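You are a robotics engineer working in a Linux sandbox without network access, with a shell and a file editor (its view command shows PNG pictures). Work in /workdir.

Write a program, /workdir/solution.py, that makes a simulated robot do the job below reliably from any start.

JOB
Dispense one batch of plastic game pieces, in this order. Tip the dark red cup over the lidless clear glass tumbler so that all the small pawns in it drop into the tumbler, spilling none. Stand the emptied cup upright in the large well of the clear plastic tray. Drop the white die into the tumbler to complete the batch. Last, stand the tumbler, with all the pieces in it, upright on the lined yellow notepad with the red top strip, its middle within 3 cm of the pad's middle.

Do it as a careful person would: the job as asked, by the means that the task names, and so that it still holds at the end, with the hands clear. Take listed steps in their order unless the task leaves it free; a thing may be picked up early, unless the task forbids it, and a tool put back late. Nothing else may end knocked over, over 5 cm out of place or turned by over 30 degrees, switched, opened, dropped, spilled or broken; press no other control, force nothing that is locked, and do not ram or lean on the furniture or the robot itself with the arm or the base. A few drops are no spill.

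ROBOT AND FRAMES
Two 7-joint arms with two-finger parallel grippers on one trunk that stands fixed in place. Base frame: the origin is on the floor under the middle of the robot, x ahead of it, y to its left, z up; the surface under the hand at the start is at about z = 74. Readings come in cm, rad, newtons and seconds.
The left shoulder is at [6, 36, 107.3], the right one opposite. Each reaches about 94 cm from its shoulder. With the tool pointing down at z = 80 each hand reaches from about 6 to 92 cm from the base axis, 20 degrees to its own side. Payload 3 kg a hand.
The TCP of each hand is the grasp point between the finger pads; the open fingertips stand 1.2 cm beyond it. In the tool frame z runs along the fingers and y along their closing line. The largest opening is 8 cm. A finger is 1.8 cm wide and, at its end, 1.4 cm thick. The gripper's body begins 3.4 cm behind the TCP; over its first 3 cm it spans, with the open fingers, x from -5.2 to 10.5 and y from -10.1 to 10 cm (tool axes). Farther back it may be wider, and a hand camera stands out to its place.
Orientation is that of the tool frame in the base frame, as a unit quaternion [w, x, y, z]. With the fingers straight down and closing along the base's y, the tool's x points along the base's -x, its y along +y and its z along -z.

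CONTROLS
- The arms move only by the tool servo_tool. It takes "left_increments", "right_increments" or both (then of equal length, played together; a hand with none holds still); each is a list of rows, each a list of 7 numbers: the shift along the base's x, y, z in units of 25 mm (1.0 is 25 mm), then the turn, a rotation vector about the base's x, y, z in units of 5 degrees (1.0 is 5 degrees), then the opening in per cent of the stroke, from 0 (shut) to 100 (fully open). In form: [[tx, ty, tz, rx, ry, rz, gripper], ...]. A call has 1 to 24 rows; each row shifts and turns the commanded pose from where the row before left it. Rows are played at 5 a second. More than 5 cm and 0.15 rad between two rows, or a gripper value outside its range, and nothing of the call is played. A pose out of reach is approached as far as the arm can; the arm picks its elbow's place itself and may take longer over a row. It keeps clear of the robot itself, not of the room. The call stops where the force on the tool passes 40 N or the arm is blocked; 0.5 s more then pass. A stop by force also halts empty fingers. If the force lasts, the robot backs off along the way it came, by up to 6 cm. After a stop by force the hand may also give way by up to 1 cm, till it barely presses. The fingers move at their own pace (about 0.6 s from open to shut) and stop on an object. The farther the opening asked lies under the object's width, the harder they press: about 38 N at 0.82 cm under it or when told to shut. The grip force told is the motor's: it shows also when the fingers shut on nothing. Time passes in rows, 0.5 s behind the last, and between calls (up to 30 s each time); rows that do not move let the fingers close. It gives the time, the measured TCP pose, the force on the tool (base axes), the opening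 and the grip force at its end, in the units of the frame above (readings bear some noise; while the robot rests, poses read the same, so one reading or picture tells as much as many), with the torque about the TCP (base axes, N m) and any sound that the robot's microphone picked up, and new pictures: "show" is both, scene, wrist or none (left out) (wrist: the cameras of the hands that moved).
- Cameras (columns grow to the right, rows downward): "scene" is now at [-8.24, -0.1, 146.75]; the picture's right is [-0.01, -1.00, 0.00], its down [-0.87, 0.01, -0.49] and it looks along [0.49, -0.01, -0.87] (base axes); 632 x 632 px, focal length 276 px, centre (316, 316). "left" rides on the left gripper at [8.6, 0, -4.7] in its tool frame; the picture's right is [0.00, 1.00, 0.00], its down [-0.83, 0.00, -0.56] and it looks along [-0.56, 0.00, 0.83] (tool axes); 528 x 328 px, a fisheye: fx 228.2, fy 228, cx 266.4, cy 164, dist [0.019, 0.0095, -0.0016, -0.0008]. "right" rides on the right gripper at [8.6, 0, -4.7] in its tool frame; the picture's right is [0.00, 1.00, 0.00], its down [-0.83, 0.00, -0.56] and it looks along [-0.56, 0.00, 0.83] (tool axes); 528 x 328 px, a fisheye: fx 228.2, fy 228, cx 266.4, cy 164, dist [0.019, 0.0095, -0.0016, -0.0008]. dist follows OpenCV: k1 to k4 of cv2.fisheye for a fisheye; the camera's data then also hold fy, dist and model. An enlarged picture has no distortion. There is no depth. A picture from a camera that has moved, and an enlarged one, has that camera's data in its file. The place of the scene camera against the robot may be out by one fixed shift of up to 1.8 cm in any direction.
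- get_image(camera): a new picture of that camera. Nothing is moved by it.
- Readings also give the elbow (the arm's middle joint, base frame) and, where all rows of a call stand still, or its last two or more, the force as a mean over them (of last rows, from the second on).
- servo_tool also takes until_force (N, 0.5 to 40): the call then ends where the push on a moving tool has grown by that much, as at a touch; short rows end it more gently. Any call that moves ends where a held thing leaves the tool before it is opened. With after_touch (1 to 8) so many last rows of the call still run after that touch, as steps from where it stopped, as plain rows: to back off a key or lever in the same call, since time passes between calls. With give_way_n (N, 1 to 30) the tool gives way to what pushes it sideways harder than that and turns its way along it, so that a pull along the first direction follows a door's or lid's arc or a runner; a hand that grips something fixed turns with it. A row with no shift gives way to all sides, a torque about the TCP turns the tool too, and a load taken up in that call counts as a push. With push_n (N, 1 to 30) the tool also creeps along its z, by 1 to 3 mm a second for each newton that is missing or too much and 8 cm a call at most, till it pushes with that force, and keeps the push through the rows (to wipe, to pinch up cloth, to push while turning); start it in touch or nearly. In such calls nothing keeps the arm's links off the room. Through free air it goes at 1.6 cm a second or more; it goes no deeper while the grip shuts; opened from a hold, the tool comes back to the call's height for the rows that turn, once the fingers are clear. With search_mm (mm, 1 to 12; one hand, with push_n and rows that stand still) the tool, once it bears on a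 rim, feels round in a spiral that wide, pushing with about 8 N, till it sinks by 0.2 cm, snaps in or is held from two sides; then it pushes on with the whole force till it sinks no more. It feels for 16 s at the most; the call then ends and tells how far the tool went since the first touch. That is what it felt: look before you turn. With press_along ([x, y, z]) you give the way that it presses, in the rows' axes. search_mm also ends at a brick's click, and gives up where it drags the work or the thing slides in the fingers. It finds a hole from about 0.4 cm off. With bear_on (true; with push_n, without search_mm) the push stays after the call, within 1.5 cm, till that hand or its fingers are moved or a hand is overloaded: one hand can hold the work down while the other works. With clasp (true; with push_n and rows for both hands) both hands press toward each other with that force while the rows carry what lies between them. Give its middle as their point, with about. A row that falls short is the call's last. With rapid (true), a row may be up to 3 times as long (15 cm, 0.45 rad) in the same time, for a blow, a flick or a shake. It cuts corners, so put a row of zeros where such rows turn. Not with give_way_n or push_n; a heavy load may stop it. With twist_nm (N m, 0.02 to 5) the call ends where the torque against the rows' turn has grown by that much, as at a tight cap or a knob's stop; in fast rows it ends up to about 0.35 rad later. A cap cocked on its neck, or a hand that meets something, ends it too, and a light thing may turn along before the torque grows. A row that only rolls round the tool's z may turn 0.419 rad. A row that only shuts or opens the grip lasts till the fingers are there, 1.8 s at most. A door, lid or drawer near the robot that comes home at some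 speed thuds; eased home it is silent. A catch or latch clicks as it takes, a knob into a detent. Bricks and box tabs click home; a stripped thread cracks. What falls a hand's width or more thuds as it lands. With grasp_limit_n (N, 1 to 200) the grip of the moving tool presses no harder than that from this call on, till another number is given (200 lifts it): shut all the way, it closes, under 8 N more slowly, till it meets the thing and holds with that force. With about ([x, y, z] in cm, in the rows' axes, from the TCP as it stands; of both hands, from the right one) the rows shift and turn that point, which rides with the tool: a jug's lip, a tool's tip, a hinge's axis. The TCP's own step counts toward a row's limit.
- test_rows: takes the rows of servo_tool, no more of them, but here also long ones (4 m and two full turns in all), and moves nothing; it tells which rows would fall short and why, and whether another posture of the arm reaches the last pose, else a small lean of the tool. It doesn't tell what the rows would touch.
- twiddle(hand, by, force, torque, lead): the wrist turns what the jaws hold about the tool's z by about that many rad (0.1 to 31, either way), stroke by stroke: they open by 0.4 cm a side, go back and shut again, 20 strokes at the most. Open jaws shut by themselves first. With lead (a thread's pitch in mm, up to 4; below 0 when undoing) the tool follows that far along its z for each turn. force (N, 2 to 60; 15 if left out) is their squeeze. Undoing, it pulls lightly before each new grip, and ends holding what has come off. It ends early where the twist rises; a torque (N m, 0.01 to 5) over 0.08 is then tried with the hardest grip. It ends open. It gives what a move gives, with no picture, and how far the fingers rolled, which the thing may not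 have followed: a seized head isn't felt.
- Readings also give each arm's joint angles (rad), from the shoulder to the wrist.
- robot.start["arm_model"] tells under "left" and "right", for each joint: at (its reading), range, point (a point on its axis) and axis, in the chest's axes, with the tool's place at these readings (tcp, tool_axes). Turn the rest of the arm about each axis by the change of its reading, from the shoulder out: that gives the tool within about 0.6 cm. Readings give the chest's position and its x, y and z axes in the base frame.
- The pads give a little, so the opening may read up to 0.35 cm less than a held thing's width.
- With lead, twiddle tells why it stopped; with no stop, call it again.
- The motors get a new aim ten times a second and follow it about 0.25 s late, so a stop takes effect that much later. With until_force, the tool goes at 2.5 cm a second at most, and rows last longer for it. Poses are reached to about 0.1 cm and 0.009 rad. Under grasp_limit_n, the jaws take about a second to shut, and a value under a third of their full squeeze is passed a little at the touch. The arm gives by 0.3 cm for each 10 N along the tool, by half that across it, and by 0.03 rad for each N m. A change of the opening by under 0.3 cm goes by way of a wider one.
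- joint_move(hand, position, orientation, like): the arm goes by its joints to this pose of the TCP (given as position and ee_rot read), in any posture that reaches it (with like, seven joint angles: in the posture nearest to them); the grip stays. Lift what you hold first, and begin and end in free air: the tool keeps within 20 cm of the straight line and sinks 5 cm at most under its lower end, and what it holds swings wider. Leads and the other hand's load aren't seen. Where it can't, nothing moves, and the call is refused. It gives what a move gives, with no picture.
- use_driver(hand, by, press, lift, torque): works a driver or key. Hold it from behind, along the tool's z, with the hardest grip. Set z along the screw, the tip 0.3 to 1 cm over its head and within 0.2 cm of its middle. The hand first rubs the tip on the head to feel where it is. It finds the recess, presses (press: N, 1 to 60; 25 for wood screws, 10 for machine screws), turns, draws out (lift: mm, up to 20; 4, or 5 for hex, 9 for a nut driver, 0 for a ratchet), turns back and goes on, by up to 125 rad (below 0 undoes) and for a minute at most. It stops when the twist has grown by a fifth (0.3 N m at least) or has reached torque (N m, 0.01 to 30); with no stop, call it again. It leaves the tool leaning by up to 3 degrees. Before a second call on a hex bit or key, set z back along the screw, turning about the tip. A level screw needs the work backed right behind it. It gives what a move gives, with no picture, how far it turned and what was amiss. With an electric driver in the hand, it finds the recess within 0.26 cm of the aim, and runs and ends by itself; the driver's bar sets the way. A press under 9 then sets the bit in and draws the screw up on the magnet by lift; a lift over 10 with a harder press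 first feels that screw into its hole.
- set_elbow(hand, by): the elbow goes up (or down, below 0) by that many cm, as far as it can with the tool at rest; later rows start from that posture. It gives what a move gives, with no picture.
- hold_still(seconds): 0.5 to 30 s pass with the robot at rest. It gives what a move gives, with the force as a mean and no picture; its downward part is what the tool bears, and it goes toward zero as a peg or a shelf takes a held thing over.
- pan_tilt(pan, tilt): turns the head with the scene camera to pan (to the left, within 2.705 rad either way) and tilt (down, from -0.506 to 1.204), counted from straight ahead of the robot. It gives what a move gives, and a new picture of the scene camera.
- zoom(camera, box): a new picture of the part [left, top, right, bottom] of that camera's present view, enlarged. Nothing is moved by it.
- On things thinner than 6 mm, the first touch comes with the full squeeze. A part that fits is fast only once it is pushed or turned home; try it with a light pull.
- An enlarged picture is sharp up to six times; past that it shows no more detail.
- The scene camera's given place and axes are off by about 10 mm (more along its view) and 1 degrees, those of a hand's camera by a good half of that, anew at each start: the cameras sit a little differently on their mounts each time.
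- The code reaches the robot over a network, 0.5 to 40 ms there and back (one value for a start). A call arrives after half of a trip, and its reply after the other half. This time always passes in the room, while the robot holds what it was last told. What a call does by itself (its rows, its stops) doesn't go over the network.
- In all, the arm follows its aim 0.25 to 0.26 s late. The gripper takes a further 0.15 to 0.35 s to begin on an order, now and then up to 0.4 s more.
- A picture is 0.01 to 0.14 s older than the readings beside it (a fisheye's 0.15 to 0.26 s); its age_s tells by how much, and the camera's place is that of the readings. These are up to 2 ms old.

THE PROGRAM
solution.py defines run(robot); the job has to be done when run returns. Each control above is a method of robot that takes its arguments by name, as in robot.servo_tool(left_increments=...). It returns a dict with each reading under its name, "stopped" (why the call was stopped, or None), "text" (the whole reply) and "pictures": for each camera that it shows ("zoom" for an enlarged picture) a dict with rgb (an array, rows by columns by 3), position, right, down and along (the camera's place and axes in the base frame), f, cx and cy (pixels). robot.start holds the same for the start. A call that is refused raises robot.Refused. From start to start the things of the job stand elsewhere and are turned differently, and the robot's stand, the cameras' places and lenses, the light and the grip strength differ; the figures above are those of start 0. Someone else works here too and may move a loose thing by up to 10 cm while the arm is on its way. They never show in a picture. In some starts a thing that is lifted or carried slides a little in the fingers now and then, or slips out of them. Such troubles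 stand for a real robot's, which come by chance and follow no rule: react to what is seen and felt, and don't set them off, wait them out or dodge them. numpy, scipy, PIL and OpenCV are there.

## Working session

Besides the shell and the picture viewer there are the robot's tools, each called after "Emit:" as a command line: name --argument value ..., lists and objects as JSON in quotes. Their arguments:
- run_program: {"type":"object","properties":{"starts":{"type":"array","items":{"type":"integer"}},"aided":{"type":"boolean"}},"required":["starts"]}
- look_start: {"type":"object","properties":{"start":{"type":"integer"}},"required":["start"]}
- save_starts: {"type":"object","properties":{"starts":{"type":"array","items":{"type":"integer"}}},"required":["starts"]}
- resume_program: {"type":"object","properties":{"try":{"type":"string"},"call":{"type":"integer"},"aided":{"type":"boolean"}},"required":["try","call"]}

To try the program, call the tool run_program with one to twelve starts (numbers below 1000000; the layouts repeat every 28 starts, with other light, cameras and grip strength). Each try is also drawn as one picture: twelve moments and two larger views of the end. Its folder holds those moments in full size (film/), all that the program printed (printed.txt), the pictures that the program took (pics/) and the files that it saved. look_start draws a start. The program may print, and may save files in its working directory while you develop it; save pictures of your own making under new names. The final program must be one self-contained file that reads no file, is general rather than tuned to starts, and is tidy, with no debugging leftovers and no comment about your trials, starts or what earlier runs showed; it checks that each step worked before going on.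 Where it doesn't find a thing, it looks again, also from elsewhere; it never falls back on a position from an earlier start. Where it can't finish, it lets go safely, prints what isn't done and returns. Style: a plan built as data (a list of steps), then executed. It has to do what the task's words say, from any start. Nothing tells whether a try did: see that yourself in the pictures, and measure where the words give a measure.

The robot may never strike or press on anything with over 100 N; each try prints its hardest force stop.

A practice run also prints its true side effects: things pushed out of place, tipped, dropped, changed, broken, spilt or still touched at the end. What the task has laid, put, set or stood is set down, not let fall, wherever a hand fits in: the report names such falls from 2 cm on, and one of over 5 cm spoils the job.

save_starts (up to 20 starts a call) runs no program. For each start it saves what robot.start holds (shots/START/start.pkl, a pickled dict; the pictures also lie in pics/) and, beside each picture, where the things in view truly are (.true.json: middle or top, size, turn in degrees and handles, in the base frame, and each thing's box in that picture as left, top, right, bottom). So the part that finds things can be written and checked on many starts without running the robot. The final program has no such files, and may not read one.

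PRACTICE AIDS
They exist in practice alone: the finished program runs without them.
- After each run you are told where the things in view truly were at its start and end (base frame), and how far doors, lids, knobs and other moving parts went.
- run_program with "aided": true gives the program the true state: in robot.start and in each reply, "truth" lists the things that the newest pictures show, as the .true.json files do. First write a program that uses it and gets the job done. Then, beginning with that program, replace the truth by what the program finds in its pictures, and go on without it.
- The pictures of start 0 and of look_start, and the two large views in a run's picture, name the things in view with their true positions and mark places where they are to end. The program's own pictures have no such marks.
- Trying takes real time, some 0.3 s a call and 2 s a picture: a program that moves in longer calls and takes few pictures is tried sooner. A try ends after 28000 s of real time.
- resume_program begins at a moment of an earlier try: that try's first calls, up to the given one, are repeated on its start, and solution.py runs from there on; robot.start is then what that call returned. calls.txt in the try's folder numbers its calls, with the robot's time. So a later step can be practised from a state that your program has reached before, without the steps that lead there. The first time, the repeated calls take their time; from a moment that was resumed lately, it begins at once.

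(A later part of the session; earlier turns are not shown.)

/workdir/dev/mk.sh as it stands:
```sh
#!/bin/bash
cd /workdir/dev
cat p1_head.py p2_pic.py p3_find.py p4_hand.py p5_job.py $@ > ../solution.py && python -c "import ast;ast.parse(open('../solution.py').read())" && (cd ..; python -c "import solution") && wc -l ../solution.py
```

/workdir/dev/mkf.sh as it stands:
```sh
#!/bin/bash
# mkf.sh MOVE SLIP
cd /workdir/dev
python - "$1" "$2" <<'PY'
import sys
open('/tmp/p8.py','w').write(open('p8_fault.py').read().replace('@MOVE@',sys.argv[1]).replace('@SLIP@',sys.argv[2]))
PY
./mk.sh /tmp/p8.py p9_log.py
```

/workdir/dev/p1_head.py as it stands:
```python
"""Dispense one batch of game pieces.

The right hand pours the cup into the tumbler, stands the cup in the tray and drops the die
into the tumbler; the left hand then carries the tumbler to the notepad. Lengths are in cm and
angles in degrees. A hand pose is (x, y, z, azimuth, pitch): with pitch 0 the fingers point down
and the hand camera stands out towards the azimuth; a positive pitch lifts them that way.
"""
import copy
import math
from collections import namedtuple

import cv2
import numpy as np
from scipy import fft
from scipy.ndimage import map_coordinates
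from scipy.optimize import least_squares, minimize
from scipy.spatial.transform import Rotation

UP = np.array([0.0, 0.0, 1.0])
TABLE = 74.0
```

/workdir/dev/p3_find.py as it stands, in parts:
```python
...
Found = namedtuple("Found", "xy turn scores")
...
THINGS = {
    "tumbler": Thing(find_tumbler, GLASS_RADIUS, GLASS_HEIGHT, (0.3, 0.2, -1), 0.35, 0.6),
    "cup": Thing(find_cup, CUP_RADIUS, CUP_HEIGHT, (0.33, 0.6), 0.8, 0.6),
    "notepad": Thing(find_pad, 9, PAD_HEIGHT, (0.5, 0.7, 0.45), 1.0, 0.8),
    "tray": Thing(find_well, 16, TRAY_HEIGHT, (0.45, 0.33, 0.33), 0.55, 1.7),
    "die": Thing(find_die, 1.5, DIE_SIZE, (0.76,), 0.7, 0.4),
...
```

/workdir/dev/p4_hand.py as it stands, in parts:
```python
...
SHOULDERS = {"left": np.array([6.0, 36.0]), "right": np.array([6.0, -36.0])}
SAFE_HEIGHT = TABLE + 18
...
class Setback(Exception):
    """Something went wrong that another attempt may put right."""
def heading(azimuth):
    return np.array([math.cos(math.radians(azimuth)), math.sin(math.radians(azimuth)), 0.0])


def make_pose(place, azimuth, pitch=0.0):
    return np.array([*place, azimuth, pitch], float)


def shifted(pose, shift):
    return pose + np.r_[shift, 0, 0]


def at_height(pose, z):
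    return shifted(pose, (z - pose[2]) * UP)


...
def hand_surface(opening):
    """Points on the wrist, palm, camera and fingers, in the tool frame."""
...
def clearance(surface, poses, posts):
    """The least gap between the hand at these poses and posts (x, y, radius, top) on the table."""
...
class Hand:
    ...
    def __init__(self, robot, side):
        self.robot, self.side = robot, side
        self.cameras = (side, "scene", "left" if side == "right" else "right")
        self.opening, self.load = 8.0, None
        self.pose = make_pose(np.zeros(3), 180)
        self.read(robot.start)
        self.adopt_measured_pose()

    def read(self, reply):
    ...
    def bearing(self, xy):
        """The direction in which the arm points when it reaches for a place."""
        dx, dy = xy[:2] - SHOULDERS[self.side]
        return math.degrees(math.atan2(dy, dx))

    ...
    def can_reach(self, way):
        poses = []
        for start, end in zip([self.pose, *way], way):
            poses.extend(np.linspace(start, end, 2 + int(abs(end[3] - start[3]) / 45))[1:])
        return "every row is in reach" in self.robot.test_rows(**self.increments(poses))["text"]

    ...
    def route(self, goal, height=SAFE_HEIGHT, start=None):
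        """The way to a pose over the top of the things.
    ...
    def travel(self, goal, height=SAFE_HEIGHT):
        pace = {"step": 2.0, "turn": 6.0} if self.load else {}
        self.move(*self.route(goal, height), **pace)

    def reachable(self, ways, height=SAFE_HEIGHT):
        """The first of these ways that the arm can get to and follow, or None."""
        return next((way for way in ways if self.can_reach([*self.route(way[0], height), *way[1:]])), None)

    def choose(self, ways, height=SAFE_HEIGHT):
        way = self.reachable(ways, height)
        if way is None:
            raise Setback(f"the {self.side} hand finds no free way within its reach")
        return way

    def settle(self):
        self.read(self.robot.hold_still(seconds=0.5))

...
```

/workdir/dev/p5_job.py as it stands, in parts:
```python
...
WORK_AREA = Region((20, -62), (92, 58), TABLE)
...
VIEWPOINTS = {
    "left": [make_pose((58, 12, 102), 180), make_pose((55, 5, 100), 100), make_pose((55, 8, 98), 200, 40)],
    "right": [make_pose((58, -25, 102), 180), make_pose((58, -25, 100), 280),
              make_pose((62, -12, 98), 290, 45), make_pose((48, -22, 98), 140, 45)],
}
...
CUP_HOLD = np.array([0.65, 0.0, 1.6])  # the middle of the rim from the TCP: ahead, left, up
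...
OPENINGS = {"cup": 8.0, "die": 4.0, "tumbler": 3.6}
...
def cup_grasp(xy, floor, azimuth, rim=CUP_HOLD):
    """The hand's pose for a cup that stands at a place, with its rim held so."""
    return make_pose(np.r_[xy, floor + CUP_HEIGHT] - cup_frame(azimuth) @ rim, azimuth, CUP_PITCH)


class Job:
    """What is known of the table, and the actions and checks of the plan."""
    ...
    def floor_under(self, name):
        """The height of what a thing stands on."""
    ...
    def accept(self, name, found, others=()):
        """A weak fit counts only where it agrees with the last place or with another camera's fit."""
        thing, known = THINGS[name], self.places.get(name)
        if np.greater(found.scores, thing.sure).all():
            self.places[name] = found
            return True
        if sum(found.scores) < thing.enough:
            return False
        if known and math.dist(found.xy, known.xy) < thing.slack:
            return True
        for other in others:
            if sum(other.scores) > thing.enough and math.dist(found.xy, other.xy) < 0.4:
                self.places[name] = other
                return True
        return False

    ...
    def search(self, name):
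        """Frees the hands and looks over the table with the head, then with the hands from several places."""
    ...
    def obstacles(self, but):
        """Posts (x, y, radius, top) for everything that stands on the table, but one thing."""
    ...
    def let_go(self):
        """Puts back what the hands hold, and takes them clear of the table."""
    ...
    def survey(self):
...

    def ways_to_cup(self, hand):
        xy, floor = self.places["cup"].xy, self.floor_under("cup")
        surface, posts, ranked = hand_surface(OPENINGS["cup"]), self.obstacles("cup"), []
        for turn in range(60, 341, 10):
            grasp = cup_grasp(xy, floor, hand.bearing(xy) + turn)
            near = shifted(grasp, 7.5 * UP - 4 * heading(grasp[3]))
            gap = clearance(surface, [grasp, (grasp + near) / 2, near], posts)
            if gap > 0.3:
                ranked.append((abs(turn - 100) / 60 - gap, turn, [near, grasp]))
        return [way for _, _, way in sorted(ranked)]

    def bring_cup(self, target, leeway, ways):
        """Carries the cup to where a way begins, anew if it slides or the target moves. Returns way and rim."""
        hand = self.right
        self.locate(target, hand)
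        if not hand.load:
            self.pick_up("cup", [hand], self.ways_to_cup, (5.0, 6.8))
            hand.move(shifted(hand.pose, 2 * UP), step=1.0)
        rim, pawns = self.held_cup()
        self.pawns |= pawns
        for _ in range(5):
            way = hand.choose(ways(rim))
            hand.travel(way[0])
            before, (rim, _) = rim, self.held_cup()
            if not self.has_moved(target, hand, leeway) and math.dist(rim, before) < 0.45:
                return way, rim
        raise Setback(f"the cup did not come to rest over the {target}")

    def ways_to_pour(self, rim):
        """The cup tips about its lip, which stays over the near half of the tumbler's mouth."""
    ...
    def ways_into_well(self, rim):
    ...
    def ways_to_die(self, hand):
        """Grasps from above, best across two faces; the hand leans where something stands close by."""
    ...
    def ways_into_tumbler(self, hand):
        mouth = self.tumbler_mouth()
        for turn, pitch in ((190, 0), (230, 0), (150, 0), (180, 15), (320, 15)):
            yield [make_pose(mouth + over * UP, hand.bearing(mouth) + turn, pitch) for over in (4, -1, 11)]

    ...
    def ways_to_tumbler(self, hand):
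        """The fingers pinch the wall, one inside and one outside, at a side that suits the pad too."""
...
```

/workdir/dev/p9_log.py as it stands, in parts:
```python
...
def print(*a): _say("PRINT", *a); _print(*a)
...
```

Emit:
run_program --starts '[2,12,27]' --aided true

```text
start 2: the program ran to its end; ended at 353 s after 365 calls; force stops 0; side effects: none; picture: runs/019_start2/film.png
truly, at the start (base frame, cm): dice cup middle [52.0, -22.0, 77.8], turned -90.0 degrees; tumbler middle [48.2, -5.0, 78.6], turned 24.0 degrees; yellow pawn middle [52.1, -21.0, 74.9], turned -95.0 degrees; red pawn middle [53.1, -21.8, 74.9], turned 1.0 degrees; large tray well top [84.0, -8.1, 74.3], turned -85.0 degrees; die middle [60.3, -39.4, 74.6], turned -42.0 degrees; notepad middle [42.5, 32.7, 74.4], turned -2.0 degrees
truly, at the end (base frame, cm): dice cup middle [84.2, -7.7, 78.2], turned 137.0 degrees; tumbler middle [48.2, -5.0, 78.6], turned 24.0 degrees; large tray well top [84.0, -8.1, 74.3], turned -85.0 degrees; die middle [60.3, -39.4, 74.6], turned -42.0 degrees; notepad middle [42.5, 32.7, 74.4], turned -2.0 degrees; sponge middle [72.0, 40.0, 75.6]
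truly, parts that move: game box lid turns from 0 (shut) to 150 (open) degrees: -0 at the start, -0 to -0 on the way, -0 at the end; dial turns from 0 (shut) to 355 (open) degrees: 0 at the start, 0 to 0 on the way, 0 at the end
Checked and not yet done: stand the cup in the tray's large well.
Setback while trying to stand the cup in the tray's large well: the right hand finds no free way within its reach.
Setback while trying to stand the cup in the tray's large well: the right hand finds no free way within its reach.
Setback while trying to stand the cup in the tray's large well: the right hand finds no free way within its reach.
Setback while trying to stand the cup in the tray's large well: the right hand finds no free way within its reach.
Not done: stand the cup in the tray's large well; drop the die into the tumbler; stand the tumbler on the notepad.

start 12: the program ran to its end; ended at 344 s after 367 calls; force stops 0; side effects: none; picture: runs/019_start12/film.png
truly, at the start (base frame, cm): dice cup middle [37.0, -12.0, 77.8], turned -90.0 degrees; tumbler middle [29.3, 2.3, 78.6], turned -72.0 degrees; green pawn middle [35.9, -11.7, 74.9], turned -18.0 degrees; yellow pawn middle [37.1, -11.0, 74.9], turned -95.0 degrees; red pawn middle [38.1, -11.8, 74.9], turned 1.0 degrees; large tray well top [69.0, 1.9, 74.3], turned -85.0 degrees; die middle [25.9, -11.0, 74.6], turned -141.0 degrees; notepad middle [43.0, 22.5, 74.4], turned 15.0 degrees
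truly, at the end (base frame, cm): dice cup middle [69.3, 2.2, 78.2], turned 125.0 degrees; tumbler middle [29.3, 2.3, 78.6], turned -72.0 degrees; green pawn middle [28.5, 2.1, 75.7], turned 115.0 degrees; yellow pawn middle [29.3, 4.2, 75.7], turned 65.0 degrees; red pawn middle [27.6, 3.3, 75.7], turned -70.0 degrees; large tray well top [69.0, 1.9, 74.3], turned -85.0 degrees; die middle [25.9, -11.0, 74.6], turned -141.0 degrees; notepad middle [43.0, 22.5, 74.4], turned 15.0 degrees; sponge middle [57.0, 50.0, 75.6]; game box lid middle [64.9, -23.4, 77.7], turned to -0.0 degrees (shut 0.0, open 150.0); jar lid middle [81.0, 23.0, 84.4], turned -90.0 degrees
truly, parts that move: game box lid turns from 0 (shut) to 150 (open) degrees: -0 at the start, -0 to -0 on the way, -0 at the end; dial turns from 0 (shut) to 355 (open) degrees: 0 at the start, 0 to 0 on the way, 0 at the end
Checked and not yet done: stand the cup in the tray's large well.
Setback while trying to stand the cup in the tray's large well: the right hand finds no free way within its reach.
Setback while trying to stand the cup in the tray's large well: the right hand finds no free way within its reach.
Setback while trying to stand the cup in the tray's large well: the right hand finds no free way within its reach.
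Setback while trying to stand the cup in the tray's large well: the right hand finds no free way within its reach.
Not done: stand the cup in the tray's large well; drop the die into the tumbler; stand the tumbler on the notepad.

start 27: the program ran to its end; ended at 251 s after 214 calls; force stops 0; side effects: none; picture: runs/019_start27/film.png
truly, at the start (base frame, cm): dice cup middle [37.0, -7.0, 77.8], turned -90.0 degrees; tumbler middle [40.8, 8.5, 78.6], turned -163.0 degrees; green pawn middle [35.9, -6.7, 74.9], turned -18.0 degrees; yellow pawn middle [37.1, -6.0, 74.9], turned -95.0 degrees; red pawn middle [38.1, -6.8, 74.9], turned 1.0 degrees; large tray well top [69.0, 6.9, 74.3], turned -85.0 degrees; die middle [39.7, -0.8, 74.6], turned -105.0 degrees; notepad middle [32.0, 28.8, 74.4], turned 17.0 degrees; game box lid middle [64.9, -18.4, 77.7], turned to -0.0 degrees (shut 0.0, open 150.0); game box middle [65.5, -18.5, 75.8], turned -97.0 degrees; clear game tray middle [64.0, 6.5, 75.3], turned -85.0 degrees
truly, at the end (base frame, cm): dice cup middle [68.8, 6.9, 78.2], turned 127.0 degrees; tumbler middle [40.8, 8.5, 78.6], turned -162.0 degrees; green pawn middle [40.5, 9.1, 75.7], turned 149.0 degrees; yellow pawn middle [42.3, 9.6, 75.7], turned -150.0 degrees; red pawn middle [39.2, 9.1, 75.7], turned -150.0 degrees; large tray well top [69.0, 6.9, 74.3], turned -85.0 degrees; die middle [39.7, -0.8, 74.6], turned -105.0 degrees; notepad middle [32.0, 28.8, 74.4], turned 17.0 degrees; sponge middle [57.0, 55.0, 75.6]; jar lid middle [81.0, 28.0, 84.4], turned -90.0 degrees
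truly, parts that move: game box lid turns from 0 (shut) to 150 (open) degrees: -0 at the start, -0 to -0 on the way, -0 at the end; dial turns from 0 (shut) to 355 (open) degrees: 0 at the start, 0 to 0 on the way, 0 at the end
Checked and not yet done: stand the cup in the tray's large well.
Setback while trying to stand the cup in the tray's large well: the right arm did not get where it was sent.
Setback while trying to stand the cup in the tray's large well: the right arm did not get where it was sent.
Setback while trying to stand the cup in the tray's large well: the right arm did not get where it was sent.
Setback while trying to stand the cup in the tray's large well: the right hand finds no free way within its reach.
Not done: stand the cup in the tray's large well; drop the die into the tumbler; stand the tumbler on the notepad.
```

```bash
cd /workdir/dev; awk '/FAULT redo/,0' ../runs/019_start12/out.txt | head -36 | cut -c1-135; echo; awk '/FAULT redo/,0' ../runs/019_start27/out.txt | grep -v noreach | head -14 | cut -c1-200; sed -n 1,30p kin.py | cut -c1-160
```

```text
 153.7 PRINT FAULT redo cup True
 153.7 PRINT Checked and not yet done: stand the cup in the tray's large well.
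 154.8 find tray right 1 zoom [69.21  2.51] 5 [0.39 0.43 0.36] err 0.65
 155.9 find cup right 1 zoom [69.11  2.11] 0 [0.61 0.78] err 0.33
 157.5 set_opening 8.0 ->  [ 55. -44. 116. 265. -20.] 7.98
 157.5    noreach right hand would fall short: row 5, 6, 7 (row 5: the arm is stretched; short by 12.2 cm and 0.646 rad; no clea
 164.8 travel ->  [ 71.52  -1.87  87.8  121.12  65.  ] 7.98
 165.8 find tumbler right 1 zoom [29.09  2.37] 0 [0.16 0.42 0.17] err 0.22
 166.9 find cup right 1 fish [69.03  1.8 ] 0 [0.52 0.98] err 0.03
 172.2 find cup right 1 fish [69.03  1.85] 0 [0.66 0.92] err 0.06
 177.4 set_opening 0.0 ->  [ 69.45   1.55  80.3  121.12  65.  ] 6.13
 178.9 set_opening 0.0 ->  [ 69.45   1.55  80.3  121.12  65.  ] 6.06
 178.9 take cup 5.0 6.8 ->  [ 69.45   1.55  80.3  121.12  65.  ] 6.06
 181.4 held_cup -> (array([ 0.54, -0.04,  1.5 ]), set())
 181.4    noreach right hand would fall short: row 2, 3, 4, 5, 6, 7, 8, 9 (row 2: the arm is stretched; short by 0.1 cm and 0.27
 181.4    noreach right hand would fall short: row 2, 3, 4, 5, 6, 7, 8, 9 (row 2: the arm is stretched; short by 0.2 cm and 0.29
 181.4    noreach right hand would fall short: row 2, 3, 4, 5, 6, 7, 8 (row 2: the arm is stretched; short by 0.2 cm and 0.314 r
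 181.4    noreach right hand would fall short: row 2, 3, 4, 5, 6, 7, 8, 9, 10, 11 (row 2: the arm is stretched; short by 0.1 cm 
 181.4    noreach right hand would fall short: row 2, 3, 4, 5, 6, 7, 8, 9, 10, 11 (row 2: the arm is stretched; short by 0.2 cm 
 181.4    noreach right hand would fall short: row 2, 3, 4, 5, 6, 7, 8, 9, 10, 11 (row 2: the arm is stretched; short by 0.2 cm 
 181.4    noreach right hand would fall short: row 2, 3, 4, 5, 6, 7, 8, 9 (row 2: the arm is stretched; short by 0.1 cm and 0.27
 181.4    noreach right hand would fall short: row 2, 3, 4, 5, 6, 7, 8, 9 (row 2: the arm is stretched; short by 0.3 cm and 0.29
 181.4    noreach right hand would fall short: row 2, 3, 4, 5, 6, 7, 8 (row 2: the arm is stretched; short by 0.2 cm and 0.314 r
 181.4    noreach right hand would fall short: row 2, 3, 4, 5, 6, 7, 8, 9, 10, 11 (row 2: the arm is stretched; short by 0.2 cm 
 181.4    noreach right hand would fall short: row 2, 3, 4, 5, 6, 7, 8, 9, 10, 11 (row 2: the arm is stretched; short by 0.1 cm 
 181.4    noreach right hand would fall short: row 2, 3, 4, 5, 6, 7, 8, 9, 10, 11 (row 2: the arm is stretched; short by 0.1 cm 
 181.4    noreach right hand would fall short: row 2, 3, 4, 5, 6, 7, 8, 9 (row 2: the arm is stretched; short by 0.2 cm and 0.27
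 181.4    noreach right hand would fall short: row 2, 3, 4, 5, 6, 7, 8, 9, 10, 11 (row 2: the arm is stretched; short by 0.3 cm 
 181.4    noreach right hand would fall short: row 2, 3, 4, 5, 6, 7, 8, 9 (row 2: the arm is stretched; short by 0.3 cm and 0.31
 181.4    noreach right hand would fall short: row 2, 3, 4, 5, 6, 7, 8, 9, 10, 11 (row 2: the arm is stretched; short by 0.2 cm 
 181.4    noreach right hand would fall short: row 2, 3, 4, 5, 6, 7, 8, 9, 10, 11 (row 2: the arm is stretched; short by 0.3 cm 
 181.4    noreach right hand would fall short: row 2, 3, 4, 5, 6, 7, 8, 9, 10, 11 (row 2: the arm is stretched; short by 0.2 cm 
 181.4    noreach right hand would fall short: row 2, 3, 4, 5, 6, 7, 8, 9 (row 2: the arm is stretched; short by 0.1 cm and 0.27
 181.4    noreach right hand would fall short: row 2, 3, 4, 5, 6, 7, 8, 9 (row 2: the arm is stretched; short by 0.2 cm and 0.29
 181.4    noreach right hand would fall short: row 2, 3, 4, 5, 6, 7, 8 (row 2: the arm is stretched; short by 0.2 cm and 0.297 r
 181.4    noreach right hand would fall short: row 2, 3, 4, 5, 6, 7, 8, 9, 10, 11 (row 2: the arm is stretched; short by 0.2 cm 

 153.2 PRINT FAULT redo cup True
 153.2 PRINT Checked and not yet done: stand the cup in the tray's large well.
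 154.5 find tray right 1 zoom [69.31  4.96] 5 [0.27 0.44 0.29] err 1.97
 154.5 find tray scene 1 zoom [69.    6.86] 5 [0.58 0.46 0.39] err 0.04
 155.8 find cup right 1 zoom [68.99  6.78] 0 [0.55 0.85] err 0.24
 157.4 set_opening 8.0 ->  [ 55. -44. 116. 265. -20.] 7.96
 164.2 PRINT Setback while trying to stand the cup in the tray's large well: the right arm did not get where it was sent.
 168.9 travel ->  [ 55. -44. 116. 265. -20.] 7.96
 171.0 find tray right 1 zoom [69.22  6.59] 5 [0.22 0.43 0.32] err 0.38
 172.1 find cup right 1 zoom [69.01  6.72] 0 [0.54 0.84] err 0.30
 173.8 set_opening 8.0 ->  [ 55. -44. 116. 265. -20.] 7.96
 180.3 PRINT Setback while trying to stand the cup in the tray's large well: the right arm did not get where it was sent.
 185.3 travel ->  [ 55. -44. 116. 265. -20.] 7.96
 187.3 find tray right 1 zoom [69.25  6.62] 5 [0.22 0.43 0.33] err 0.38
import numpy as np, pickle
from scipy.spatial.transform import Rotation as Rot
def rotv(v):
    a=np.linalg.norm(v)
    if a<1e-12: return np.eye(3)
    x,y,z=v/a; K=np.array([[0,-z,y],[z,0,-x],[-y,x,0]])
    return np.eye(3)+np.sin(a)*K+(1-np.cos(a))*K@K
class Arm:
    def __init__(s,m,chest):
        s.at=np.array(m['at']); s.rng=np.array(m['range']); s.pt=np.array(m['point'])+chest
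        s.ax=np.array(m['axis']); s.ax/=np.linalg.norm(s.ax,axis=1)[:,None]
        s.tcp=np.array(m['tcp'])+chest; s.R=np.array(m['tool_axes']).T
    def fk(s,q):
        R=np.eye(3);t=np.zeros(3);P=[];A=[]
        for i in range(7):
            P.append(R@s.pt[i]+t);A.append(R@s.ax[i])
            Ri=rotv(s.ax[i]*(q[i]-s.at[i]))
            t=t+R@(s.pt[i]-Ri@s.pt[i]);R=R@Ri
        return R@s.tcp+t,R@s.R,np.array(P),np.array(A)
    def ik(s,p,R,q,n=60,rest=None,k=0.0):
        q=q.copy()
        for _ in range(n):
            pp,RR,P,A=s.fk(q)
            e=np.r_[(p-pp)/30,Rot.from_matrix(R@RR.T).as_rotvec()]
            J=np.vstack([np.cross(A,pp-P).T/30,A.T])
            Ji=J.T@np.linalg.inv(J@J.T+1e-3*np.eye(6))
            dq=Ji@e
            if rest is not None: dq+=k*(np.eye(7)-Ji@J)@(rest-q)
            m=np.abs(dq).max()
            if m>0.3:dq*=0.3/m
```

```bash
cd /workdir/dev; python - <<'EOF'
s=open('p5_job.py').read()
old=s[s.index("    def ways_to_cup(self"):s.index("    def bring_cup(")]
new='''    def ways_to_cup(self, hand):
        """The hand comes from the side or, for a cup far away, from behind; the lift belongs to the way."""
        xy, floor = self.places["cup"].xy, self.floor_under("cup")
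        surface, posts, ranked = hand_surface(OPENINGS["cup"]), self.obstacles("cup"), []
        best_turn = 100 if math.dist(xy, SHOULDERS[hand.side]) < 62 else 320
        for turn in range(60, 341, 10):
            grasp = cup_grasp(xy, floor, hand.bearing(xy) + turn)
            near = shifted(grasp, 7.5 * UP - 4 * heading(grasp[3]))
            gap = clearance(surface, [grasp, (grasp + near) / 2, near], posts)
            if gap > 0.3:
                ranked.append((abs(turn - best_turn) / 60 - gap, turn, [near, grasp, at_height(grasp, SAFE_HEIGHT)]))
        return [way for _, _, way in sorted(ranked)]

'''
s=s.replace(old,new)
open('p5_job.py','w').write(s)
s=open('p4_hand.py').read()
s=s.replace("""        self.opening, self.load = 8.0, None
""","""        self.opening, self.load = 8.0, None
        self.unreached = []
""")
s=s.replace("""                    return True
                raise Setback(f"the {self.side} arm did not""","""                    return True
                self.unreached.append(way[-1])
                raise Setback(f"the {self.side} arm did not""")
old=s[s.index("    def reachable(self"):s.index("    def choose(")]
new='''    def reachable(self, ways, height=SAFE_HEIGHT):
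        """The first of these ways that the arm can get to and follow, and has not failed at; or None."""
        for way in ways:
            failed = any((np.abs(pose - miss) < (2, 2, 2, 15, 10)).all() for pose in way for miss in self.unreached)
            if not failed and self.can_reach([*self.route(way[0], height), *way[1:]]):
                return way
        return None

'''
s=s.replace(old,new)
open('p4_hand.py','w').write(s)
EOF
cat > x3.py <<'EOF'


def run(robot):
    np.set_printoptions(precision=1, suppress=True, linewidth=200)
    out = open("out.txt", "w", buffering=1)
    j = Job(robot); j.let_go(); R, L = j.right, j.left
    F = lambda x, y, t=0: Found(np.array([x, y], float), t, [])
    def reset(): j.places = {"tray": F(79, 2, 5), "tumbler": F(40, 60), "cup": F(79, 2), "notepad": F(45, 32)}
    def grid(title, xs, ys, f):
        print(title, "y=", list(ys), file=out)
        for x in xs:
            row = []
            for y in ys:
                reset(); row.append(f(x, y))
            print("  x=%d" % x, *["%5s" % r for r in row], file=out)
    def rel(h, w): return "-" if w is None else "%d" % round(w[0][3] - h.bearing(w[1]))
    def cup(x, y):
        j.places["cup"] = F(x, y); return rel(R, R.reachable(j.ways_to_cup(R)))
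    grid("cup", (27, 34, 55, 62), (-32, -20, -8, 3), cup)
    def die(x, y):
        j.places["die"] = F(x, y, 10)
        for h in (R, L):
            if h.reachable(j.ways_to_die(h)[:12]) is not None: return h.side[0]
        return "-"
    grid("die", (24, 30, 55, 68), (-60, -48, -36, -24, 10), die)
    def glass(x, y):
        j.places["tumbler"] = F(36, 5); j.places["notepad"] = F(x, y); j.places["tray"] = F(90, 2, 5)
        for h in (L, R):
            if h.reachable(j.ways_to_tumbler(h)) is not None: return h.side[0]
        return "-"
    grid("pad", (25, 30, 50, 68), (0, 20, 36, 45, 55), glass)
    def glass2(x, y):
        j.places["tumbler"] = F(x, y); j.places["tray"] = F(90, 2, 5)
        for h in (L, R):
            if h.reachable(j.ways_to_tumbler(h)) is not None: return h.side[0]
        return "-"
    grid("tumbler pick", (24, 45, 63), (-20, 0, 15, 29), glass2)
    def drop(x, y):
        j.places["tumbler"] = F(x, y); return rel(R, R.reachable(j.ways_into_tumbler(R), 87))
    grid("drop", (24, 45, 63), (-20, 0, 15, 29), drop)
    R.travel(make_pose((50, -24, 100), 130, 65))
    def pour(x, y):
        j.places["tumbler"] = F(x, y); return rel(R, R.reachable(j.ways_to_pour(CUP_HOLD)))
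    grid("pour", (24, 32, 50, 63), (-20, -5, 10, 20, 29), pour)
    R.travel(make_pose((55, 0, 100), 325, 65))
    def well(x, y):
        j.places["tray"] = F(x, y, 5); return rel(R, R.reachable(j.ways_into_well(CUP_HOLD)))
    grid("well", (59, 75, 88, 94), (-18, 0, 17), well)
EOF
./mk.sh x3.py
```

```text
1197 ../solution.py
```

Emit:
run_program --starts '[0]' --aided true

```text
start 0: the program ran to its end; ended at 29 s after 258 calls; force stops 0; side effects: none; picture: runs/020_start0/film.png
truly, at the start (base frame, cm): dice cup middle [42.0, -17.0, 77.8], turned -90.0 degrees; tumbler middle [33.8, 0.5, 78.6], turned 138.0 degrees; green pawn middle [40.9, -16.7, 74.9], turned -18.0 degrees; yellow pawn middle [42.1, -16.0, 74.9], turned -95.0 degrees; red pawn middle [43.1, -16.8, 74.9], turned 1.0 degrees; large tray well top [74.0, -3.1, 74.3], turned -85.0 degrees; die middle [41.7, -48.1, 74.6], turned -2.0 degrees; notepad middle [45.5, 37.5, 74.4], turned 9.0 degrees; game box lid middle [69.9, -28.4, 77.7], turned to -0.0 degrees (shut 0.0, open 150.0); game box middle [70.5, -28.5, 75.8], turned -97.0 degrees
truly, at the end (base frame, cm): dice cup middle [42.0, -17.0, 77.8], turned -90.0 degrees; tumbler middle [33.8, 0.5, 78.6], turned 138.0 degrees; large tray well top [74.0, -3.1, 74.3], turned -85.0 degrees; die middle [41.7, -48.1, 74.6], turned -2.0 degrees; notepad middle [45.5, 37.5, 74.4], turned 9.0 degrees; clear game tray middle [69.0, -3.5, 75.3], turned -85.0 degrees; jar lid middle [86.0, 18.0, 84.4], turned -90.0 degrees; game box lid middle [69.9, -28.4, 77.7], turned to -0.0 degrees (shut 0.0, open 150.0); game box middle [70.5, -28.5, 75.8], turned -97.0 degrees; sponge middle [62.0, 45.0, 75.6];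 token jar middle [86.0, 18.0, 79.4], turned -90.0 degrees
truly, parts that move: game box lid turns from 0 (shut) to 150 (open) degrees: -0 at the start, -0 to -0 on the way, -0 at the end
```

```bash
cat /workdir/runs/020_start0/out.txt
```

```text
cup y= [-32, -20, -8, 3]
  x=27   102   101   101   101
  x=34   101   101   101   101
  x=55   101   101   101   320
  x=62   101   101   310   320
die y= [-60, -48, -36, -24, 10]
  x=24     r     r     r     r     r
  x=30     r     r     r     r     r
  x=55     r     r     r     r     r
  x=68     r     r     r     r     r
pad y= [0, 20, 36, 45, 55]
  x=25     l     l     r     -     l
  x=30     l     l     r     l     l
  x=50     l     l     l     l     l
  x=68     l     l     l     l     l
tumbler pick y= [-20, 0, 15, 29]
  x=24     l     l     l     r
  x=45     l     l     l     l
  x=63     l     l     l     l
drop y= [-20, 0, 15, 29]
  x=24   180   190   190   190
  x=45   190   190   190   190
  x=63   190   190   190     -
pour y= [-20, -5, 10, 20, 29]
  x=24     -   254   256   257   257
  x=32   253   255   256   257   257
  x=50   256   256   257   257   257
  x=63   257   257   257   257     -
well y= [-18, 0, 17]
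  x=59   325   325   325
  x=75   325   325   325
  x=88   325   325     -
  x=94   325     -     -
```

```bash
cd /workdir/dev; ./mkf.sh "['redo']" "{}"
```

```text
1275 ../solution.py
```

Emit:
run_program --starts '[2,27]' --aided true

```text
start 2: the program ran to its end; ended at 540 s after 330 calls; force stops 0; side effects: none; picture: runs/021_start2/film.png
truly, at the start (base frame, cm): dice cup middle [52.0, -22.0, 77.8], turned -90.0 degrees; tumbler middle [48.2, -5.0, 78.6], turned 24.0 degrees; yellow pawn middle [52.1, -21.0, 74.9], turned -95.0 degrees; red pawn middle [53.1, -21.8, 74.9], turned 1.0 degrees; large tray well top [84.0, -8.1, 74.3], turned -85.0 degrees; die middle [60.3, -39.4, 74.6], turned -42.0 degrees; notepad middle [42.5, 32.7, 74.4], turned -2.0 degrees
truly, at the end (base frame, cm): dice cup middle [83.9, -7.8, 78.2], turned 162.0 degrees; tumbler middle [42.4, 33.2, 79.4], turned 24.0 degrees; green pawn middle [44.1, 32.7, 76.5], turned 104.0 degrees; yellow pawn middle [40.7, 34.5, 76.5], turned -42.0 degrees; red pawn middle [43.5, 34.1, 76.5], turned -98.0 degrees; large tray well top [84.0, -8.1, 74.3], turned -85.0 degrees; die middle [42.0, 32.6, 76.6], turned 176.0 degrees; notepad middle [42.5, 32.7, 74.4], turned -2.0 degrees; sponge middle [72.0, 40.0, 75.6]
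truly, parts that move: game box lid turns from 0 (shut) to 150 (open) degrees: -0 at the start, -0 to -0 on the way, -0 at the end; dial turns from 0 (shut) to 355 (open) degrees: 0 at the start, 0 to 0 on the way, 0 at the end
Checked and not yet done: stand the cup in the tray's large well.
Checked and not yet done: stand the tumbler on the notepad.
The batch is dispensed.

start 27: the program ran to its end; ended at 445 s after 342 calls; force stops 0; side effects: none; picture: runs/021_start27/film.png
truly, at the start (base frame, cm): dice cup middle [37.0, -7.0, 77.8], turned -90.0 degrees; tumbler middle [40.8, 8.5, 78.6], turned -163.0 degrees; green pawn middle [35.9, -6.7, 74.9], turned -18.0 degrees; yellow pawn middle [37.1, -6.0, 74.9], turned -95.0 degrees; red pawn middle [38.1, -6.8, 74.9], turned 1.0 degrees; large tray well top [69.0, 6.9, 74.3], turned -85.0 degrees; die middle [39.7, -0.8, 74.6], turned -105.0 degrees; notepad middle [32.0, 28.8, 74.4], turned 17.0 degrees; game box lid middle [64.9, -18.4, 77.7], turned to -0.0 degrees (shut 0.0, open 150.0); game box middle [65.5, -18.5, 75.8], turned -97.0 degrees; clear game tray middle [64.0, 6.5, 75.3], turned -85.0 degrees
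truly, at the end (base frame, cm): dice cup middle [69.0, 6.9, 78.2], turned 131.0 degrees; tumbler middle [32.2, 29.2, 79.4], turned -161.0 degrees; green pawn middle [30.6, 30.4, 76.9], turned 141.0 degrees; yellow pawn middle [31.2, 28.7, 76.5], turned -140.0 degrees; red pawn middle [31.4, 31.0, 76.5], turned -141.0 degrees; large tray well top [69.0, 6.9, 74.3], turned -85.0 degrees; die middle [33.4, 27.5, 76.6], turned -28.0 degrees; notepad middle [32.0, 28.8, 74.4], turned 17.0 degrees; sponge middle [57.0, 55.0, 75.6]; jar lid middle [81.0, 28.0, 84.4], turned -90.0 degrees
truly, parts that move: game box lid turns from 0 (shut) to 150 (open) degrees: -0 at the start, -0 to -0 on the way, -0 at the end; dial turns from 0 (shut) to 355 (open) degrees: 0 at the start, 0 to 0 on the way, 0 at the end
Setback while trying to stand the cup in the tray's large well: the tray was not seen where it had been.
Checked and not yet done: stand the cup in the tray's large well.
Checked and not yet done: stand the tumbler on the notepad.
The batch is dispensed.
```

```bash
cd /workdir/dev; for s in 2 27; do echo == $s; grep -E "find die|FAULT|search" ../runs/021_start$s/out.txt | awk '/search die -> True/{n++} n>=1' | cut -c1-210 | tail -22; done; awk '/STEP stand_cup/,0' ../runs/021_start27/out.txt | grep -E "find tray|PRINT" | head -9 | cut -c1-120
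```

```text
== 2
 201.3 search die -> True
 213.0 find die right 1 zoom [ 60.25 -39.33] 50 [0.91] err 0.08
 222.0 find die right 1 zoom [ 60.25 -39.27] 50 [0.96] err 0.14
 255.2 find die scene 5 zoom [ 71.85 -60.37] 5 [0.66] err 59.86
 270.0 find die right 6 zoom [ 68.31 -62.6 ] 40 [0.65] err 60.61
 300.6 find die right 6 zoom [46.72 -2.68] 25 [0.61] err 3.08
 323.0 find die right 6 zoom [ 68.57 -62.29] 45 [0.63] err 60.41
 346.6 find die right 6 zoom [47.32 -7.82] 25 [0.63] err 2.25
 383.4 find die left 6 zoom [ 71.64 -28.8 ] 30 [0.66] err 33.34
 403.5 find die left 6 zoom [ 82.89 -39.59] 85 [0.63] err 48.92
 428.5 find die left 6 zoom [ 84.76 -44.77] 80 [0.67] err 53.92
 448.0 search die -> False
 448.0 PRINT FAULT search die in tumbler False Found(xy=array([ 60.25, -39.27]), turn=50, scores=[0.9564024806022644]) [48.21 -4.88]
 497.8 PRINT FAULT redo tumbler True
== 27
 268.9 search die -> True
 280.8 find die right 1 zoom [39.86 -0.99] 75 [0.95] err 0.25
 292.8 find die right 1 zoom [39.72 -0.75] 75 [0.95] err 0.06
 325.3 find die scene 5 zoom [ 84.28 -12.9 ] 85 [0.64] err 46.41
 341.1 find die right 6 zoom [42.25  8.33] 65 [0.91] err 1.24
 359.4 search die -> True
 359.4 PRINT FAULT search die in tumbler True Found(xy=array([42.25,  8.33]), turn=65, scores=[0.9128615856170654]) [40.79  8.54]
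 404.8 PRINT FAULT redo tumbler True
 125.4 find tray right 1 fish [67.2  6.6] 5 [0.43 0.18 0.14] err 1.82
 125.4 find tray scene 1 zoom [75.12 11.72] 1 [0.36 0.01 0.08] err 7.79
 125.4 find tray left 1 zoom [68.94  7.94] 4 [0.32 0.4  0.3 ] err 1.04
 132.7 find tray right 1 fish [70.36  2.56] -7 [0.39 0.07 0.25] err 4.55
 132.7 find tray scene 1 zoom [69.68 -0.75] 6 [0.17 0.17 0.21] err 7.69
 132.7 find tray left 1 zoom [59.98 -0.89] -11 [0.05 0.17 0.29] err 11.92
 159.5 find tray scene 5 zoom [69.04  6.86] 5 [0.6  0.53 0.47] err 0.05
 159.5 PRINT Setback while trying to stand the cup in the tray's large well: the tray was not seen where it had been.
 162.2 find tray right 1 zoom [69.21  6.68] 5 [0.39 0.42 0.33] err 0.30
```

```bash
cd /workdir/dev; cat > x4.py <<'EOF'


def run(robot):
    np.set_printoptions(precision=2, suppress=True, linewidth=200)
    out = open("res.txt", "w", buffering=1)
    j = Job(robot); j.survey(); j.search("die")
    for hand in (j.right, j.left):
        for pose in VIEWPOINTS[hand.side]:
            hand.travel(pose); hand.settle()
            tiles = j.eyes.tiles(hand.side); row = []
            for name, thing in THINGS.items():
                f = thing.find(tiles, WORK_AREA); e = math.dist(f.xy, j.places[name].xy)
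                sure = np.greater(f.scores, thing.sure).all()
                row.append("%s %s%.1f%s" % (name[:3], "SURE " if sure else "", e, " " + str(np.array(f.scores)) if sure and e > 0.6 else ""))
            print(hand.side, pose[3], " | ".join(row), file=out)
        j.let_go()
EOF
./mk.sh x4.py
```

```text
1165 ../solution.py
```

Emit:
run_program --starts '[5,18,21]' --aided true

```text
start 5: the program ran to its end; ended at 288 s after 102 calls; force stops 0; side effects: none; picture: runs/022_start5/film.png
truly, at the start (base frame, cm): dice cup middle [42.0, -12.0, 77.8], turned -90.0 degrees; tumbler middle [40.5, 13.1, 78.6], turned -39.0 degrees; green pawn middle [40.9, -11.7, 74.9], turned -18.0 degrees; yellow pawn middle [42.1, -11.0, 74.9], turned -95.0 degrees; red pawn middle [43.1, -11.8, 74.9], turned 1.0 degrees; large tray well top [74.0, 1.9, 74.3], turned -85.0 degrees; die middle [32.1, -37.7, 74.6], turned -178.0 degrees; notepad middle [47.5, 37.9, 74.4], turned 31.0 degrees; game box lid middle [69.9, -23.4, 77.7], turned to -0.0 degrees (shut 0.0, open 150.0)
truly, at the end (base frame, cm): dice cup middle [42.0, -12.0, 77.8], turned -90.0 degrees; tumbler middle [40.5, 13.1, 78.6], turned -39.0 degrees; large tray well top [74.0, 1.9, 74.3], turned -85.0 degrees; die middle [32.1, -37.7, 74.6], turned -178.0 degrees; notepad middle [47.5, 37.9, 74.4], turned 31.0 degrees; sponge middle [62.0, 50.0, 75.6]
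truly, parts that move: game box lid turns from 0 (shut) to 150 (open) degrees: -0 at the start, -0 to -0 on the way, -0 at the end; dial turns from 0 (shut) to 355 (open) degrees: 0 at the start, 0 to 0 on the way, 0 at the end

start 18: the program ran to its end; ended at 287 s after 102 calls; force stops 0; side effects: none; picture: runs/022_start18/film.png
truly, at the start (base frame, cm): dice cup middle [47.0, -17.0, 77.8], turned -90.0 degrees; tumbler middle [52.6, -4.3, 78.6], turned -135.0 degrees; green pawn middle [45.9, -16.7, 74.9], turned -18.0 degrees; yellow pawn middle [47.1, -16.0, 74.9], turned -95.0 degrees; red pawn middle [48.1, -16.8, 74.9], turned 1.0 degrees; large tray well top [79.0, -3.1, 74.3], turned -85.0 degrees; die middle [47.3, -44.7, 74.6], turned 91.0 degrees; notepad middle [48.8, 11.6, 74.4], turned 51.0 degrees
truly, at the end (base frame, cm): dice cup middle [47.0, -17.0, 77.8], turned -90.0 degrees; tumbler middle [52.6, -4.3, 78.6], turned -135.0 degrees; large tray well top [79.0, -3.1, 74.3], turned -85.0 degrees; die middle [47.3, -44.7, 74.6], turned 91.0 degrees; notepad middle [48.8, 11.6, 74.4], turned 51.0 degrees; sponge middle [67.0, 45.0, 75.6]
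truly, parts that move: game box lid turns from 0 (shut) to 150 (open) degrees: -0 at the start, -0 to -0 on the way, -0 at the end; dial turns from 0 (shut) to 355 (open) degrees: 0 at the start, 0 to 0 on the way, 0 at the end

start 21: the program ran to its end; ended at 288 s after 102 calls; force stops 0; side effects: none; picture: runs/022_start21/film.png
truly, at the start (base frame, cm): dice cup middle [47.0, -12.0, 77.8], turned -90.0 degrees; tumbler middle [53.1, 0.4, 78.6], turned 165.0 degrees; green pawn middle [45.9, -11.7, 74.9], turned -18.0 degrees; yellow pawn middle [47.1, -11.0, 74.9], turned -95.0 degrees; red pawn middle [48.1, -11.8, 74.9], turned 1.0 degrees; large tray well top [79.0, 1.9, 74.3], turned -85.0 degrees; die middle [42.1, -4.6, 74.6], turned 109.0 degrees; notepad middle [48.6, 28.7, 74.4], turned -161.0 degrees; game box lid middle [74.9, -23.4, 77.7], turned to -0.0 degrees (shut 0.0, open 150.0)
truly, at the end (base frame, cm): dice cup middle [47.0, -12.0, 77.8], turned -90.0 degrees; tumbler middle [53.1, 0.4, 78.6], turned 165.0 degrees; large tray well top [79.0, 1.9, 74.3], turned -85.0 degrees; die middle [42.1, -4.6, 74.6], turned 109.0 degrees; notepad middle [48.6, 28.7, 74.4], turned -161.0 degrees; sponge middle [67.0, 50.0, 75.6]
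truly, parts that move: game box lid turns from 0 (shut) to 150 (open) degrees: -0 at the start, -0 to -0 on the way, -0 at the end; dial turns from 0 (shut) to 355 (open) degrees: 0 at the start, 0 to 0 on the way, 0 at the end
```

```bash
cd /workdir/runs; for s in 5 18 21; do echo == $s; cat 022_start$s/res.txt; done
```

```text
== 5
right 180.0 tum 0.2 | cup SURE 0.1 | not 47.7 | tra 0.4 | die 35.5
right 280.0 tum SURE 0.4 | cup SURE 0.4 | not 0.4 | tra SURE 0.3 | die 0.1
right 290.0 tum 38.4 | cup 48.9 | not 90.4 | tra 0.2 | die 35.5
right 140.0 tum SURE 0.1 | cup SURE 0.1 | not SURE 0.1 | tra SURE 0.2 | die 47.9
left 180.0 tum SURE 0.1 | cup SURE 0.2 | not SURE 0.2 | tra 0.5 | die 35.0
left 100.0 tum SURE 0.0 | cup SURE 0.5 | not 90.3 | tra 1.1 | die 49.3
left 200.0 tum SURE 0.0 | cup SURE 0.2 | not SURE 0.1 | tra 26.2 | die 42.0
== 18
right 180.0 tum SURE 0.1 | cup SURE 0.0 | not SURE 0.1 | tra SURE 0.1 | die 0.0
right 280.0 tum SURE 0.2 | cup SURE 0.0 | not 0.2 | tra 1.0 | die SURE 0.1
right 290.0 tum SURE 0.2 | cup 0.1 | not 71.4 | tra 0.2 | die SURE 0.1
right 140.0 tum SURE 0.1 | cup SURE 0.1 | not SURE 0.1 | tra 50.7 | die 7.9
left 180.0 tum SURE 0.1 | cup SURE 0.1 | not SURE 0.1 | tra SURE 0.2 | die 28.6
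left 100.0 tum SURE 0.1 | cup SURE 0.6 | not SURE 0.1 | tra 0.5 | die 31.8
left 200.0 tum SURE 0.1 | cup SURE 0.2 | not SURE 0.1 | tra 27.0 | die 32.6
== 21
right 180.0 tum SURE 0.2 | cup SURE 0.1 | not 0.2 | tra SURE 0.3 | die 46.1
right 280.0 tum SURE 0.3 | cup 0.0 | not 0.7 | tra 48.6 | die 45.0
right 290.0 tum 41.4 | cup 27.8 | not 95.4 | tra 1.3 | die 49.0
right 140.0 tum SURE 0.1 | cup SURE 0.1 | not SURE 0.2 | tra SURE 0.2 | die SURE 0.1
left 180.0 tum SURE 0.1 | cup SURE 0.1 | not SURE 0.0 | tra 0.3 | die SURE 0.1
left 100.0 tum SURE 0.1 | cup SURE 0.4 | not 82.8 | tra SURE 0.0 | die SURE 0.1
left 200.0 tum 0.0 | cup SURE 0.2 | not SURE 0.1 | tra 28.8 | die SURE 0.1
```

```bash
cd /workdir/dev; ./mk.sh p9_log.py
```

```text
1203 ../solution.py
```

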